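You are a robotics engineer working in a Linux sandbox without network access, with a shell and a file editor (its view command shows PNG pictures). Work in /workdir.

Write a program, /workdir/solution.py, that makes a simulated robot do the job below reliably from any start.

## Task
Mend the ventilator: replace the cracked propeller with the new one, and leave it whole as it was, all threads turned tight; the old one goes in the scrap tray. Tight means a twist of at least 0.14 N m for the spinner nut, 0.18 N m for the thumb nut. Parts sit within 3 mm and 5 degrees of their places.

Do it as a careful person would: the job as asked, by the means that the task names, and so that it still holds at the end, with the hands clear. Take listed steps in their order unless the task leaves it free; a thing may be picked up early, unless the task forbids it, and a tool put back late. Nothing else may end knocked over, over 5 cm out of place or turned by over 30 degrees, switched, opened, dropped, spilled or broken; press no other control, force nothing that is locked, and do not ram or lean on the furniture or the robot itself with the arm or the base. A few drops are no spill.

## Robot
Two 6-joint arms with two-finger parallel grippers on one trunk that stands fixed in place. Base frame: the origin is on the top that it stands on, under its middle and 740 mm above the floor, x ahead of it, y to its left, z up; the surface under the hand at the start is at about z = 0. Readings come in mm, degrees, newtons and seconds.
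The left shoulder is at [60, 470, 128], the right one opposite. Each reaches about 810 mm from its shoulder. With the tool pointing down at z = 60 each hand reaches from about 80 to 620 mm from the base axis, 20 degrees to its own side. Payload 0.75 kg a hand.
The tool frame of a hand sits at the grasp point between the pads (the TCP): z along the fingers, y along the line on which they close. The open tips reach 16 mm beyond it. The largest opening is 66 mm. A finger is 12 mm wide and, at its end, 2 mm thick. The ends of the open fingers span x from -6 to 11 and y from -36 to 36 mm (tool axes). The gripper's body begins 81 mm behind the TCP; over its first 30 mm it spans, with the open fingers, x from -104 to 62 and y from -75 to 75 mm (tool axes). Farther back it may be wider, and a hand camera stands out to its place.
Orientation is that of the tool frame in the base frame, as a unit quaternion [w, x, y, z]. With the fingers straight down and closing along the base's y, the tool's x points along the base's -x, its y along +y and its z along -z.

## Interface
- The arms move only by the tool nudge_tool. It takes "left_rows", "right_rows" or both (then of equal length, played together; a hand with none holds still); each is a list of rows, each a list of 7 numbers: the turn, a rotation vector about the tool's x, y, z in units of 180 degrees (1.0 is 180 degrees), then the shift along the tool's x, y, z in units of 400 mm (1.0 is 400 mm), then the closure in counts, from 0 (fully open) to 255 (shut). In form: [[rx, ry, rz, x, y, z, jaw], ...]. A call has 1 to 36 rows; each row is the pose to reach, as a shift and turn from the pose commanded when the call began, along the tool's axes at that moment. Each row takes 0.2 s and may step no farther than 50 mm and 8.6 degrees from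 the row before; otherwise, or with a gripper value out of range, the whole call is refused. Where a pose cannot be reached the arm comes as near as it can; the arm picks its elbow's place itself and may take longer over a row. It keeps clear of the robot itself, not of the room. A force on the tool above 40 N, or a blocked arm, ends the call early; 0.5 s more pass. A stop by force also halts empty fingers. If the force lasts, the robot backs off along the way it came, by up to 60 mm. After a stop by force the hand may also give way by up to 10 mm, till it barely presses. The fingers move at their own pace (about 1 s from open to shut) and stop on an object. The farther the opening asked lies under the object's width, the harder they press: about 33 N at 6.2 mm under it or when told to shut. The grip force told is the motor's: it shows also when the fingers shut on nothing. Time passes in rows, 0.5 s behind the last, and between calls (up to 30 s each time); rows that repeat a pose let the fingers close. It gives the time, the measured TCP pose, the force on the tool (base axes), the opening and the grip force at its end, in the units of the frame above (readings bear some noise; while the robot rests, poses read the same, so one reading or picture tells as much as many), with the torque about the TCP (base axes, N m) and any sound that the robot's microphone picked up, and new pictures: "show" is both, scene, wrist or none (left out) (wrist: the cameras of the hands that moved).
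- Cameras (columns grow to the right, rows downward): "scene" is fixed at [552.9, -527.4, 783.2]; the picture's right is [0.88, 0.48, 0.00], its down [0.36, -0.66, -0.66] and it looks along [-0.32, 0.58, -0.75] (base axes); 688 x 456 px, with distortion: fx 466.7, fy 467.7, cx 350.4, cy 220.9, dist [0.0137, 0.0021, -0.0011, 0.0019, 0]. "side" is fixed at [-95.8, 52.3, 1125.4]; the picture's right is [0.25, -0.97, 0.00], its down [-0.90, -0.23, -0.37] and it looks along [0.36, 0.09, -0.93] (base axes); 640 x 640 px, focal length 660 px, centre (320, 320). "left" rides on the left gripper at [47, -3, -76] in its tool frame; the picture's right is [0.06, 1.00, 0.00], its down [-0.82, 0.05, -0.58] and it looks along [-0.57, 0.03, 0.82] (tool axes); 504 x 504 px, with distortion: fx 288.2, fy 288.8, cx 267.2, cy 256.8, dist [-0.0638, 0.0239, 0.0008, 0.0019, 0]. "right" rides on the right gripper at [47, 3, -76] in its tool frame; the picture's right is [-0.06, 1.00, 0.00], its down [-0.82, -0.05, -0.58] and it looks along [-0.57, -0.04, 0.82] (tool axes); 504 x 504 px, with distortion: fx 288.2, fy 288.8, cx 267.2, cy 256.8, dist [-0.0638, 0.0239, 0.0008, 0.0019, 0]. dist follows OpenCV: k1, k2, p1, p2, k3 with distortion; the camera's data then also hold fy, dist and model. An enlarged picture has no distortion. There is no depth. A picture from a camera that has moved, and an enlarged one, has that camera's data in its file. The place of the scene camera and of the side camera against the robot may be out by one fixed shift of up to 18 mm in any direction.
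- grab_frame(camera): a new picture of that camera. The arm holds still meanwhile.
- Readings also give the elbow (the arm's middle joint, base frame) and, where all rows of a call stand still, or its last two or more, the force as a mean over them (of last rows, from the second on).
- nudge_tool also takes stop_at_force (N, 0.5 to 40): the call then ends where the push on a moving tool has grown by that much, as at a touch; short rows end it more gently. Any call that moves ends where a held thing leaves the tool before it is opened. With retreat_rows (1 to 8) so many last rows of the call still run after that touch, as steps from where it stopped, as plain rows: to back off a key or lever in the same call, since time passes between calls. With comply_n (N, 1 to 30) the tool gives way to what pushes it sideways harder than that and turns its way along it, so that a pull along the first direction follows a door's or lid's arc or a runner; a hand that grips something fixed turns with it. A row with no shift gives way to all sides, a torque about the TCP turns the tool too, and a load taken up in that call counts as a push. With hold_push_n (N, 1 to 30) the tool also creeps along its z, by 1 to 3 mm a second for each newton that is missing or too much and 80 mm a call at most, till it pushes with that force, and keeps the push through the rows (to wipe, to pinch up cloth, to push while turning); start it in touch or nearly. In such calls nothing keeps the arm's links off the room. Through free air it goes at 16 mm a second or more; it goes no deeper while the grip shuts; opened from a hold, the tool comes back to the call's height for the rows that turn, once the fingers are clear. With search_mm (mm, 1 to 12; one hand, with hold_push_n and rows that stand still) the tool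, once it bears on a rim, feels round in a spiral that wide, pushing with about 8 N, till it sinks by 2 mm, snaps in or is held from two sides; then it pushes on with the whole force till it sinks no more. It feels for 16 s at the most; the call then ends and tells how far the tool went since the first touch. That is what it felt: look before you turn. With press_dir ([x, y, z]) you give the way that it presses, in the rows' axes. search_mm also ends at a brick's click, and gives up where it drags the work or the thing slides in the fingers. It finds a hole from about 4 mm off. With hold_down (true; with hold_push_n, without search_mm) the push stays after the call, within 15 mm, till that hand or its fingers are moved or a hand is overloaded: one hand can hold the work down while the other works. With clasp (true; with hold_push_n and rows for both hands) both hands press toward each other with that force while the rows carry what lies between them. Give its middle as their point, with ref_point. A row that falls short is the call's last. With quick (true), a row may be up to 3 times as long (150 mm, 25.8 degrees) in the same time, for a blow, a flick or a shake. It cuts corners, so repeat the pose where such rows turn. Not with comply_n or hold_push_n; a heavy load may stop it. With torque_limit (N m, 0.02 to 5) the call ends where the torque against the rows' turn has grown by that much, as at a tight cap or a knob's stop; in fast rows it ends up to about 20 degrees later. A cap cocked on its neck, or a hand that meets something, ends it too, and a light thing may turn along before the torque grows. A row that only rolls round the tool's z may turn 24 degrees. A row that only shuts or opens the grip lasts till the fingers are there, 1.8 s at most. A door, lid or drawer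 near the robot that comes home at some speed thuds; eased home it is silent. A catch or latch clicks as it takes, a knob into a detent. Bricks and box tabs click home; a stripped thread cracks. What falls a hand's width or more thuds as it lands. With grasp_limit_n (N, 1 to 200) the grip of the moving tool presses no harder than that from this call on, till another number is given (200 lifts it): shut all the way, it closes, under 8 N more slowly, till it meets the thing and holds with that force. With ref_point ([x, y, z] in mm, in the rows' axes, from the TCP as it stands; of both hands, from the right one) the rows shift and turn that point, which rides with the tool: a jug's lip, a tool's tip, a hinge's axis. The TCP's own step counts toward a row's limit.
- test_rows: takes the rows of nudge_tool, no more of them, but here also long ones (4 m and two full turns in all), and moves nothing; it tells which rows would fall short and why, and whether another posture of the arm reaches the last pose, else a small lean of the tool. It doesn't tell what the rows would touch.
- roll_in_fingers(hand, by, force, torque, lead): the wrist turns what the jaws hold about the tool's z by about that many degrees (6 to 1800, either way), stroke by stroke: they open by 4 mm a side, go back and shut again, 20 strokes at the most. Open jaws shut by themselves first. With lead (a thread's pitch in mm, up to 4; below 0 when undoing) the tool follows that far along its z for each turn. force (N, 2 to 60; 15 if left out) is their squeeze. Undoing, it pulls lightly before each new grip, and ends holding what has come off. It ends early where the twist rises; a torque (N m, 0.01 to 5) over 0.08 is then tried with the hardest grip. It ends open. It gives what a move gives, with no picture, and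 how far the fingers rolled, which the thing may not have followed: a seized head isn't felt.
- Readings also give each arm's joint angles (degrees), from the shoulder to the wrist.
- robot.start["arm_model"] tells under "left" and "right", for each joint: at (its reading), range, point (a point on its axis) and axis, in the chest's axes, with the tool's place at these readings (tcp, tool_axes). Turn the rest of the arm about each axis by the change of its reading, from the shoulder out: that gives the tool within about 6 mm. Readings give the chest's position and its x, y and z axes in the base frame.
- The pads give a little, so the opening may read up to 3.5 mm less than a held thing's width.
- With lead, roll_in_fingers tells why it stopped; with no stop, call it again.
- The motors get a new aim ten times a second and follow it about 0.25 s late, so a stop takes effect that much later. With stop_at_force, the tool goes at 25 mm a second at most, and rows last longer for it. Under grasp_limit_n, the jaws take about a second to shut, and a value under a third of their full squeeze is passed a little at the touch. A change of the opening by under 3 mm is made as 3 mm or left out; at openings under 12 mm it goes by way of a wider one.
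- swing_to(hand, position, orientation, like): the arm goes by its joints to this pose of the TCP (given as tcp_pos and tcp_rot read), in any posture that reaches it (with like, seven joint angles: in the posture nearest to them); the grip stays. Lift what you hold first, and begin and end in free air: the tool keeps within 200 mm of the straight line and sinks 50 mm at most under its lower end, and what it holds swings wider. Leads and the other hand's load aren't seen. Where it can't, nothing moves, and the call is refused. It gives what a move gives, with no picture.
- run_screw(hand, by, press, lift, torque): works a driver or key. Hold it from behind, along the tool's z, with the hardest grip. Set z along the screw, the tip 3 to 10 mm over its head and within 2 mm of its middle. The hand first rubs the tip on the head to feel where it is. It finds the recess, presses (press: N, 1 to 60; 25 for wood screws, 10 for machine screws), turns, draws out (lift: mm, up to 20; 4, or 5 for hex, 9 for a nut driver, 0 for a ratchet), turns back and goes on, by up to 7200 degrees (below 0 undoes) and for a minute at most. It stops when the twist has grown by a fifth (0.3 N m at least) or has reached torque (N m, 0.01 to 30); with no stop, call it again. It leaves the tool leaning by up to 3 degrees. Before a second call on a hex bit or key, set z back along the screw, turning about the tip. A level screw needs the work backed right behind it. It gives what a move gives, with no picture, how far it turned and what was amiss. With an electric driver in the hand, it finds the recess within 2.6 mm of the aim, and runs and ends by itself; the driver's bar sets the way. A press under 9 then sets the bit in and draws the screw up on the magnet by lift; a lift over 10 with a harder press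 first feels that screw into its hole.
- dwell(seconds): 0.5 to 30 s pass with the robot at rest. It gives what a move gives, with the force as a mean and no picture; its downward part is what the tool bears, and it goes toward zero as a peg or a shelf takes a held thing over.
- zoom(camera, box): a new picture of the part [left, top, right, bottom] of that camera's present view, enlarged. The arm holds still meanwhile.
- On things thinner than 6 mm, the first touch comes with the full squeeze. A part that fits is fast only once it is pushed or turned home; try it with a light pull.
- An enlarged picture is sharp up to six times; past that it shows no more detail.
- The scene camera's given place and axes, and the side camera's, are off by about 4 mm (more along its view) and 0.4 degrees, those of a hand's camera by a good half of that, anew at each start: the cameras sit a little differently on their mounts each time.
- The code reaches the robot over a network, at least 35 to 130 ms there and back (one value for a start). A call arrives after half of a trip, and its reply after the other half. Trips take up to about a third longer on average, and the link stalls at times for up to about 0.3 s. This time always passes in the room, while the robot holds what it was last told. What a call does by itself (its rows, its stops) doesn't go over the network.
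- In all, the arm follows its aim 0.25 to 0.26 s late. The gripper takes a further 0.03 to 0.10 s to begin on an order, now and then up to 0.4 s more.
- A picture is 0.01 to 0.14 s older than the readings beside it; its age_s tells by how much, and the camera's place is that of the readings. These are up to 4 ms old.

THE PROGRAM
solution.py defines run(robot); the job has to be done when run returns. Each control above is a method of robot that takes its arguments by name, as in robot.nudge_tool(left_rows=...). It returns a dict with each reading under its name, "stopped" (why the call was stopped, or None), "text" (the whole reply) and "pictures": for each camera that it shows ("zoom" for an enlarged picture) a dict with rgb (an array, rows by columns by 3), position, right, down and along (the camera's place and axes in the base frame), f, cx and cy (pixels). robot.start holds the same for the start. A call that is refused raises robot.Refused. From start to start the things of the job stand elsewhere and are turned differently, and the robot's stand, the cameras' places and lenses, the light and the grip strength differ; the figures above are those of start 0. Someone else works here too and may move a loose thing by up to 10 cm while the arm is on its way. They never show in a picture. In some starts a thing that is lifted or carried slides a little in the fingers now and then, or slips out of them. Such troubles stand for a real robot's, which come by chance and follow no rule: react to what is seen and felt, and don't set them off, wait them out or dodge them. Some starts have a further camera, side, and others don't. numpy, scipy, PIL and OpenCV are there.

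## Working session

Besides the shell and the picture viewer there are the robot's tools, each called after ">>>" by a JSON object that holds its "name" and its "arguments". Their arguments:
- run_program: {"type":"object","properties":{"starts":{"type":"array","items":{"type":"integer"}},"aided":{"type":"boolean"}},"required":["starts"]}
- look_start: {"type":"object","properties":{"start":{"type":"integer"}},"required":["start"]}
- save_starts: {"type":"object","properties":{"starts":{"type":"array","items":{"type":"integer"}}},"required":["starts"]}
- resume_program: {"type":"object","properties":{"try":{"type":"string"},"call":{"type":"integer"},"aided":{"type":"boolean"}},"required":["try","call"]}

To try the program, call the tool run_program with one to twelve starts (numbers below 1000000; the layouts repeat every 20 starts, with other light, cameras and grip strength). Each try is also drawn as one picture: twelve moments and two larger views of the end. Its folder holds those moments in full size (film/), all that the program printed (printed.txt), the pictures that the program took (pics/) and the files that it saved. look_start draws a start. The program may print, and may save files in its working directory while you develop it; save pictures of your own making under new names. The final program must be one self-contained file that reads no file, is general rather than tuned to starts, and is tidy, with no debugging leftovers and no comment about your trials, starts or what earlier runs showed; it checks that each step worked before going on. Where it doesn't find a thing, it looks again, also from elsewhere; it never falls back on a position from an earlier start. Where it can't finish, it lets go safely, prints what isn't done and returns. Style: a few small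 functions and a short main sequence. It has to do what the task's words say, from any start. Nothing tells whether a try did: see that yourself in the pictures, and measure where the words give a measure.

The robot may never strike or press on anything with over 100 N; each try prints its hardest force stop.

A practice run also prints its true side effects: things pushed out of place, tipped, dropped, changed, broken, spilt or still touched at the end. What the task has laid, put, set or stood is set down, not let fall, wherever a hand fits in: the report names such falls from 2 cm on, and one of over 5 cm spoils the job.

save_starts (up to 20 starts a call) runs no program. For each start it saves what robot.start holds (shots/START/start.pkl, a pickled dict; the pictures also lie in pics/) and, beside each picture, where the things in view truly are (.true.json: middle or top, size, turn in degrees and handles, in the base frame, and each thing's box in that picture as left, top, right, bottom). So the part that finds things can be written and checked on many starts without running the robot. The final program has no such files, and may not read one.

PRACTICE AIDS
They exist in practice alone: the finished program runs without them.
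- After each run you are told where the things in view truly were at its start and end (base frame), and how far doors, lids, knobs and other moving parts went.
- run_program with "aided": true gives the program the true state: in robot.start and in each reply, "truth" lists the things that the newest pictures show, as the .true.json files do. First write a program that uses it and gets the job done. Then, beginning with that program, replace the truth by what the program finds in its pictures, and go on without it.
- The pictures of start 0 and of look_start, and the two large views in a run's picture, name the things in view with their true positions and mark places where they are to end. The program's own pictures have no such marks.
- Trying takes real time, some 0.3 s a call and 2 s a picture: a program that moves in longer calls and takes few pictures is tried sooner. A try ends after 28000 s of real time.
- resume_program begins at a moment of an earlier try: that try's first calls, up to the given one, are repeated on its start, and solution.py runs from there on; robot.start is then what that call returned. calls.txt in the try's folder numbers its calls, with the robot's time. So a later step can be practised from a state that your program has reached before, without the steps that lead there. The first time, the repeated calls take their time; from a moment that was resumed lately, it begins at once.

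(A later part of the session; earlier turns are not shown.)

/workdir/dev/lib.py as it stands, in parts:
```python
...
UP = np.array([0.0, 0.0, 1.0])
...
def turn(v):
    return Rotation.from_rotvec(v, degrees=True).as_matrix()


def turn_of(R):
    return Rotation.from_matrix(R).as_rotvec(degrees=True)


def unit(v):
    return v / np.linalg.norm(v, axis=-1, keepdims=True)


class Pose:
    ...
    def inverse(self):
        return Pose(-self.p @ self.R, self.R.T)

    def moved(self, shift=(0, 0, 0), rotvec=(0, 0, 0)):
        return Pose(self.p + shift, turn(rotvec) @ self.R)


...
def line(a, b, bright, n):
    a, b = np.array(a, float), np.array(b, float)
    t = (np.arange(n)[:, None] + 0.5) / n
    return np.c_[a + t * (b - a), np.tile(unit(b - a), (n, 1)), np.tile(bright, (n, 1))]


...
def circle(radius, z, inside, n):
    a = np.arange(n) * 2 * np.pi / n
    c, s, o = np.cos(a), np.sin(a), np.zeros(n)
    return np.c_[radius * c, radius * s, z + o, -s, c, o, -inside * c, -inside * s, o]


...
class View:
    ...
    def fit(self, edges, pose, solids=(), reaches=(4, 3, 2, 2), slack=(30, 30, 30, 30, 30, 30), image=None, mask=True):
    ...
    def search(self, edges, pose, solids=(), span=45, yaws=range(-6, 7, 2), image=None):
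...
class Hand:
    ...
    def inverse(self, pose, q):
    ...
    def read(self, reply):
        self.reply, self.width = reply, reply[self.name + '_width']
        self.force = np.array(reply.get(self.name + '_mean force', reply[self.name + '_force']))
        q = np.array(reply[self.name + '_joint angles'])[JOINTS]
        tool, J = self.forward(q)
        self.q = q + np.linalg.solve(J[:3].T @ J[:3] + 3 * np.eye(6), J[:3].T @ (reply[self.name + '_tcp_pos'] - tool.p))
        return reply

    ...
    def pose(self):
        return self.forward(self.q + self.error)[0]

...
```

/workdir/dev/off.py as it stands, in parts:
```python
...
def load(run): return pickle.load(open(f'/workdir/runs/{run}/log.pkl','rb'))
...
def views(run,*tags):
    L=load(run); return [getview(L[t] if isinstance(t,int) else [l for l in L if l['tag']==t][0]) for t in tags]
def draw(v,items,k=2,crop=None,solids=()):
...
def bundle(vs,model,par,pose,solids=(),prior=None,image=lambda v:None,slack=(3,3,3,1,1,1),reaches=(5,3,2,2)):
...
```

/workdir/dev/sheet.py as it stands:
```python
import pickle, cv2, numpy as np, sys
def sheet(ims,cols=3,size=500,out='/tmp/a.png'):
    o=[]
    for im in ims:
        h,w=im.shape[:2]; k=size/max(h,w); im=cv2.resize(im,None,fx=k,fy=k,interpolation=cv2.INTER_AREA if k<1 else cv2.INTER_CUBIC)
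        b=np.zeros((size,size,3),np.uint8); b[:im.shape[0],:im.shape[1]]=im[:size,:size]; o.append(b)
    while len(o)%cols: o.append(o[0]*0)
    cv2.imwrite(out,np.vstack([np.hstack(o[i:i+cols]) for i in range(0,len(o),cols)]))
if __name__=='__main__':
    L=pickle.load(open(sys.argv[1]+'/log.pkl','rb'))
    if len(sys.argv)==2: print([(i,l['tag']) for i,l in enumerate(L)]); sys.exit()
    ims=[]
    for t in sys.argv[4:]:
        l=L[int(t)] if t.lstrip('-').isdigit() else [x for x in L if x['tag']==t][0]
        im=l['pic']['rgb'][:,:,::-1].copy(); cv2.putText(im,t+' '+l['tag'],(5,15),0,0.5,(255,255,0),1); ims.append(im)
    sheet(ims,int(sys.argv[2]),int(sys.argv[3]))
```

View /tmp/a.png

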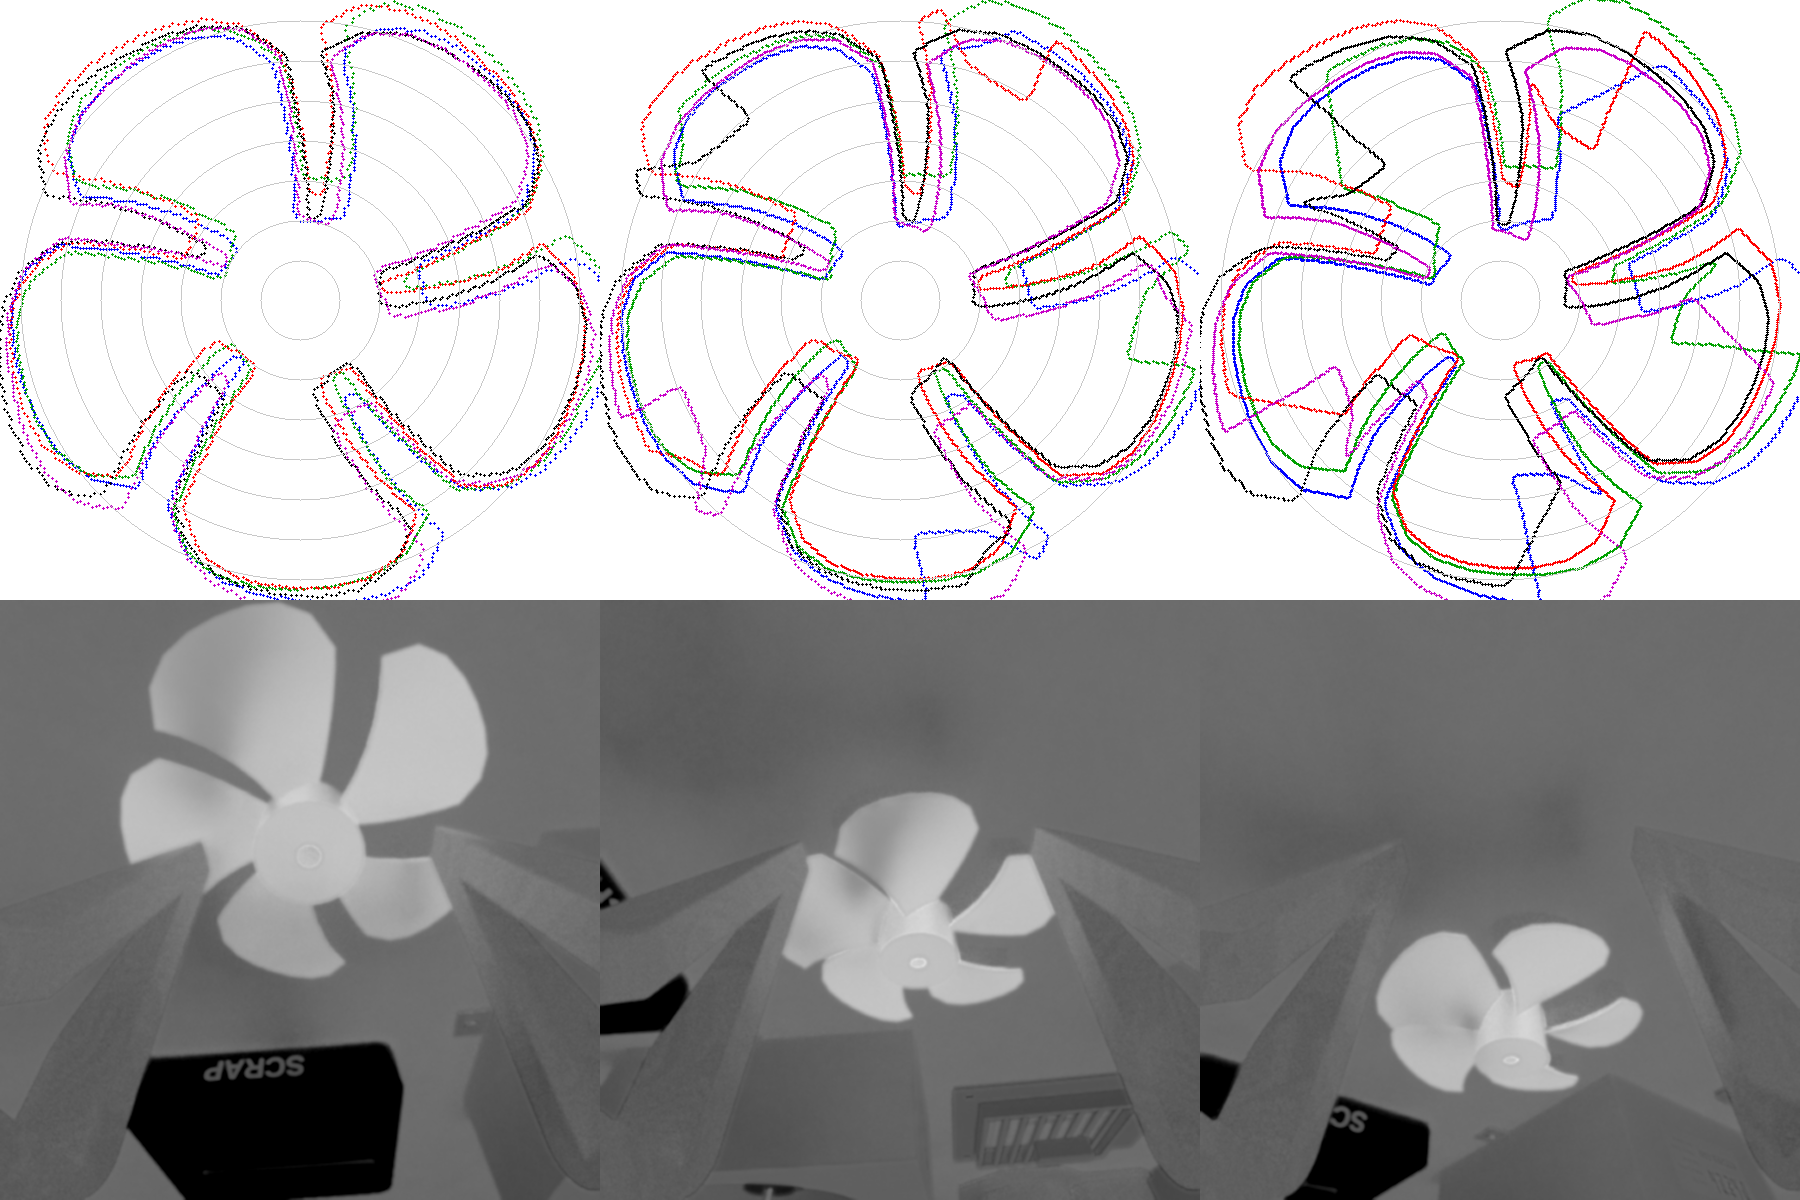

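```bash
cd /workdir; cat > /tmp/t.py <<'EOF'
exec(open('/workdir/dev/off.py').read())
vs=views('015_start0','p1','p2','p3','p4','p5')
def blue(v):
    f=cv2.GaussianBlur(v.rgb.astype(np.float32),(0,0),0.7); return 150*(f[...,2]-f[...,0])/(f.sum(2)/3+20)
for v in vs: v.blue=blue(v)
B=np.array([(19.5,7,4),(37.5,15.5,5),(55.5,24,6),(59,35,8),(55,47.5,11),(45,59,14),(32.5,65.5,17),(21,68,19),(9,62,21),(10.5,42.5,21),(9,20,21)],float)
def blades(B):
    e=[]
    for a,b in zip(B[:-1],B[1:]):
        e.append(line(a,b,unit(np.cross(UP,b-a)),4))
    e=np.vstack(e)
    return np.vstack([(e.reshape(-1,3)@turn(72*k*UP).T).reshape(-1,9) for k in range(5)])
P=[]
for v,c in zip(vs,[(196.3,-109.5),(190.6,-107.4),(186.5,-105.5),(186,-103),(186,-106)]):
    p=Pose([*c,0]); 
    if v.tag in('p4','p5'): p=v.search(blades(B),p,image=v.blue,span=21)
    p=v.fit(blades(B),p,(),(12,8,5),slack=(10,10,2,1,1,5),image=v.blue); P.append(p); print(p.p,turn_of(p.R),p.hits,p.share)
def model(x): return blades(x.reshape(-1,3))
par,P=bundle(vs,model,B.ravel(),P,prior=np.full(B.size,5.),image=lambda v:v.blue,slack=(5,5,5,1,1,2),reaches=(8,6,4,3,2,2))
B=par.reshape(-1,3); print(B.round(1).tolist()); print([(p.p,turn_of(p.R)) for p in P])
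hub=np.vstack([circle(19,32,1,40),circle(4.5,32,-1,16)])
for v,p in zip(vs,P):
    h=v.fit(hub,p,(),(6,4,2,2),slack=(5,5,5,.001,.001,.001)); print(p.inverse()(h([0,0,32])),h.hits)
sheet([draw(v,[(model(par),p),(hub,p,(0,255,0))],k=3,crop=(p([0,0,16]),170)) for v,p in zip(vs,P)],3,600)
pickle.dump((B,[(p.p,p.R) for p in P]),open('/tmp/bl.pkl','wb'))
EOF
python3 /tmp/t.py
```

```text
[ 196.93 -110.99    0.82] [-1.45 -2.21 -1.44] 84 0.45652173913043476
[ 193.39 -109.68   -3.14] [-1.53 -2.39 -1.25] 74 0.4180790960451977
[ 191.19 -108.69   -4.84] [-1.41 -2.35 -1.05] 49 0.33793103448275863
[ 191.25 -112.79   -3.82] [-3.05 -1.89 -0.04] 55 0.36423841059602646
[ 189.3  -108.43   -2.39] [-1.   -3.2   0.11] 63 0.3539325842696629
p1 [ 0.07  0.17 -0.02 -0.78 -0.98  0.11] hits 178 of 184 med 0.17
p2 [-0.15  0.25  0.55 -0.8  -0.78  0.42] hits 165 of 175 med 0.21
p3 [-0.24  0.38  0.71 -1.08 -0.53  0.53] hits 115 of 146 med 0.23
p4 [ 0.16  1.24 -1.49  1.1  -0.13 -0.25] hits 115 of 147 med 0.22
p5 [-0.06 -0.21  0.63 -0.09  0.08 -0.07] hits 121 of 182 med 0.24
par [19.85  6.2   6.03 39.48 14.3   5.99 56.42 24.45  6.13 59.21 36.27  8.24 55.63 46.65 10.3  45.83 57.13 12.99 31.76 65.83 16.36 17.34 67.9  19.3   6.31 61.44 21.26 10.14 42.67 20.28  7.66 20.14 20.59]
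[[19.8, 6.2, 6.0], [39.5, 14.3, 6.0], [56.4, 24.5, 6.1], [59.2, 36.3, 8.2], [55.6, 46.6, 10.3], [45.8, 57.1, 13.0], [31.8, 65.8, 16.4], [17.3, 67.9, 19.3], [6.3, 61.4, 21.3], [10.1, 42.7, 20.3], [7.7, 20.1, 20.6]]
[(array([ 197.  , -110.82,    0.8 ]), array([-2.21, -3.19, -1.32])), (array([ 193.25, -109.43,   -2.6 ]), array([-2.32, -3.19, -0.82])), (array([ 190.95, -108.3 ,   -4.13]), array([-2.47, -2.89, -0.5 ])), (array([ 191.42, -111.56,   -5.31]), array([-1.96, -2.01, -0.31])), (array([ 189.24, -108.64,   -1.75]), array([-1.09, -3.12,  0.03]))]
[ 1.75  0.07 29.09] 52
[ 1.34  0.1  30.91] 52
[ 0.95 -0.03 31.86] 35
[-0.22  3.19 31.19] 51
[ 3.34  3.53 31.49] 36
```

View /tmp/a.png

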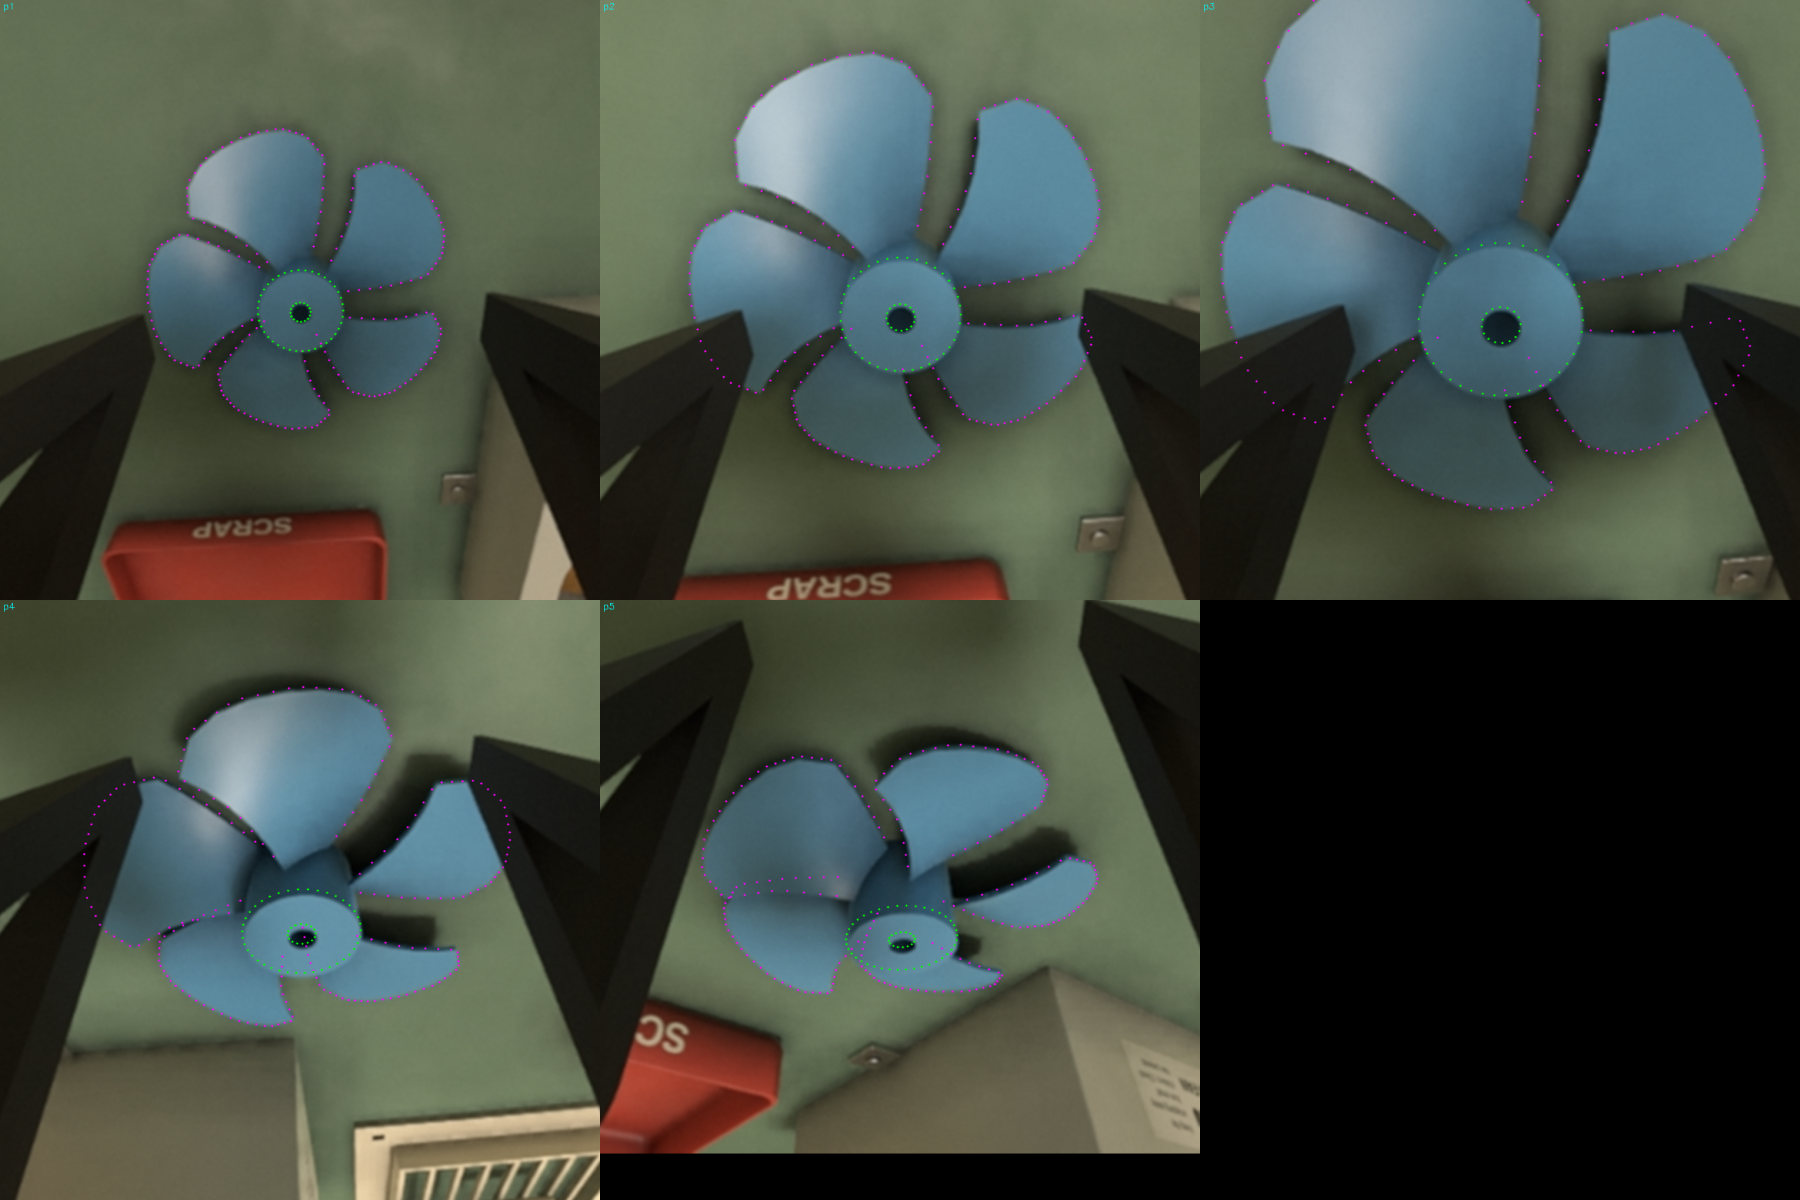

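```bash
cd /workdir; cat > /tmp/t.py <<'EOF'
exec(open('/workdir/dev/off.py').read())
vs=views('015_start0','p1','p2','p3','p4','p5')
for v in vs: v.blue=cv2.GaussianBlur(v.rgb.astype(np.float32)@np.float32([-0.8,0,1]),(0,0),0.7)
B,P=pickle.load(open('/tmp/bl.pkl','rb')); P=[Pose(*p).moved([0,0,2.5]) for p in P]; B[:,2]-=2.5
B=np.vstack([B[:9],(B[8]+B[9])/2,B[9],(B[9]+B[10])/2,B[10]])
def blades(B):
    e=np.vstack([line(a,b,unit(np.cross(UP,b-a)),max(2,int(np.linalg.norm(b-a)/4))) if 0 else line(a,b,unit(np.cross(UP,b-a)),3) for a,b in zip(B[:-1],B[1:])])
    return np.vstack([(e.reshape(-1,3)@turn(72*k*UP).T).reshape(-1,9) for k in range(5)])
hub=np.vstack([circle(19,32,1,40),circle(4.45,32,-1,16)])
def model(x): return np.vstack([blades(x.reshape(-1,3)),hub])
S=[((-16,-16,0),(16,16,31.5))]
par=B.ravel()
for it in range(2):
    par,P=bundle(vs,model,par,P,S,prior=np.full(B.size,3.),image=lambda v:v.blue,slack=(5,5,5,2,2,2),reaches=(5,3,2,2))
B=par.reshape(-1,3); print(B.round(1).tolist(), np.linalg.norm(B[:,:2],axis=1)); print([(p.p,turn_of(p.R)) for p in P])
for v,p in zip(vs,P):
    h=v.fit(hub,p,(),(6,4,2,2),slack=(5,5,5,.001,.001,.001)); print(p.inverse()(h([0,0,32])),h.hits)
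sheet([draw(v,[(model(par),p)],k=3,crop=(p([0,0,16]),150)) for v,p in zip(vs,P)],3,600)
pickle.dump((B,[(p.p,p.R) for p in P]),open('/tmp/bl2.pkl','wb'))
EOF
python3 /tmp/t.py
```

```text
p1 [ 1.94 -0.1  -5.16 -0.12 -0.17 -0.01] hits 212 of 216 med 0.1
p2 [ 1.22  0.03 -3.28 -0.09  0.06  0.06] hits 200 of 209 med 0.12
p3 [ 0.84  0.04 -2.4   0.07  0.03  0.05] hits 144 of 157 med 0.12
p4 [-0.03  2.56 -2.8  -0.13 -0.3   0.08] hits 159 of 178 med 0.12
p5 [ 2.24  2.22 -2.06 -0.51  0.15 -0.09] hits 159 of 206 med 0.19
par [19.74  6.44  3.64 39.19 14.68  3.9  57.27 25.15  3.83 60.05 36.87  5.88 56.62 47.1   7.86 45.94 58.4  10.86 31.55 67.04 14.17 17.28 68.79 16.94  6.68 62.42 18.87  9.46 52.88 18.43 10.67 43.12 18.41 10.23 31.56 18.4
  7.91 20.1  18.58]
p1 [ 0.19 -0.02 -0.42 -0.   -0.02  0.14] hits 212 of 216 med 0.11
p2 [ 0.12 -0.02 -0.26 -0.   -0.    0.14] hits 202 of 210 med 0.11
p3 [ 0.1  -0.01 -0.19 -0.01 -0.01  0.14] hits 144 of 157 med 0.11
p4 [ 0.01  0.23 -0.24  0.02  0.    0.14] hits 160 of 178 med 0.11
p5 [ 0.27  0.22 -0.2   0.   -0.01  0.13] hits 160 of 206 med 0.17
par [19.76  6.4   3.58 39.21 14.56  3.85 57.44 25.07  3.77 60.25 36.83  5.84 56.78 47.21  7.82 45.45 58.98 10.99 30.65 67.52 14.36 17.34 68.8  16.92  6.83 62.51 18.86  9.55 53.22 18.41 10.79 43.57 18.47 10.38 31.97 18.42
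  7.97 20.08 18.57]
[[19.8, 6.4, 3.6], [39.2, 14.6, 3.9], [57.4, 25.1, 3.8], [60.3, 36.8, 5.8], [56.8, 47.2, 7.8], [45.4, 59.0, 11.0], [30.7, 67.5, 14.4], [17.3, 68.8, 16.9], [6.8, 62.5, 18.9], [9.5, 53.2, 18.4], [10.8, 43.6, 18.5], [10.4, 32.0, 18.4], [8.0, 20.1, 18.6]] [20.77 41.83 62.68 70.62 73.84 74.46 74.15 70.95 62.88 54.07 44.89 33.61 21.61]
[(array([ 199.12, -110.94,   -2.29]), array([-2.33, -3.39, -1.19])), (array([ 194.59, -109.42,   -3.63]), array([-2.4 , -3.13, -0.63])), (array([ 191.9 , -108.28,   -4.22]), array([-2.41, -2.87, -0.31])), (array([ 191.4 , -108.77,   -5.85]), array([-2.07, -2.31, -0.1 ])), (array([ 191.75, -106.2 ,   -1.52]), array([-1.6 , -2.98,  0.08]))]
[ 0.1  -0.04 31.75] 52
[ 0.02 -0.02 32.02] 52
[ 0.   -0.04 32.  ] 35
[-0.02  0.29 31.67] 51
[ 0.63  0.71 31.38] 39
```

View /tmp/a.png

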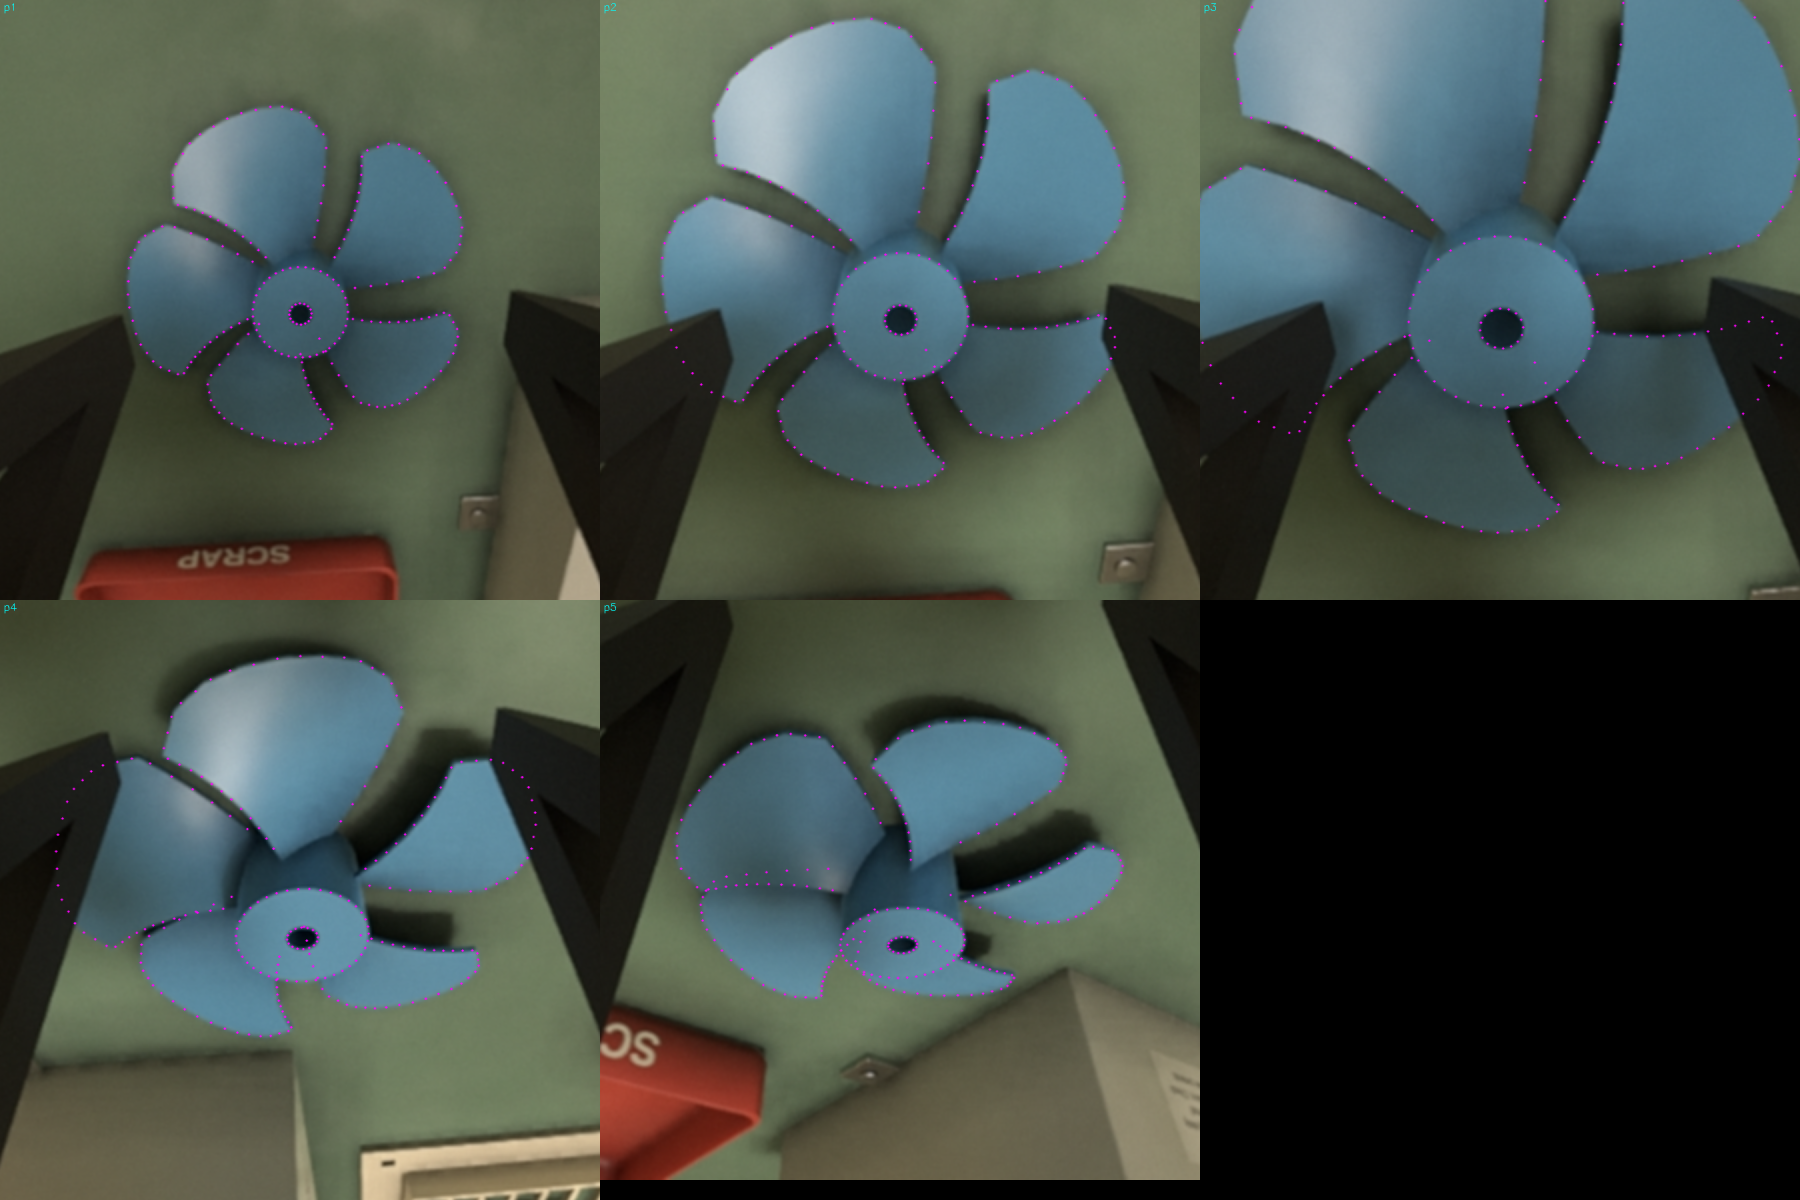

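```bash
cd /workdir; cat > /tmp/t.py <<'EOF'
exec(open('/workdir/dev/off.py').read())
vs=views('015_start0','overpark','parked','parked70','parked150','s4','s5')+views('014_start0','at','shut')
P=[vs[0].tool.moved([-1,0,-16.5])]+[Pose([328,275,0.3])]*5+[Pose([320,100,70])]*2
P[0]=Pose(P[0].p)
ims=[]
for v,p in zip(vs,P):
    e=np.vstack([circle(15,0,1,30),circle(16,19,1,30)])
    q=v.fit(e,p,[((-11,-11,0.5),(11,11,18.5))],(8,5,3),slack=(3,3,.5,.001,.001,.001)); print(v.tag,q.p-p.p,q.hits,q.share)
    d=np.linalg.norm(v.pose.p-p.p)
    ims.append(draw(v,[(circle(15,0,1,30),q),(circle(16,19,1,30),q,(0,255,0)),(circle(10,25,1,20),q,(255,0,0))],k=int(d/22),crop=(p([0,0,12]),7500/d)))
sheet(ims,4,450)
EOF
python3 /tmp/t.py
```

```text
overpark [-0.    0.01  0.46] 10 0.2564102564102564
parked [ 1.36 -0.46  0.32] 14 0.3111111111111111
parked70 [ 1.12 -0.72  0.1 ] 19 0.3958333333333333
parked150 [ 0.02 -1.16  0.04] 22 0.4489795918367347
s4 [ 0.06 -0.74  0.02] 22 0.6470588235294118
s5 [-0.35  1.16 -0.02] 27 0.6
at [-0.56 -0.55  0.13] 12 0.3157894736842105
shut [-0.46 -0.72  0.31] 9 0.2903225806451613
```

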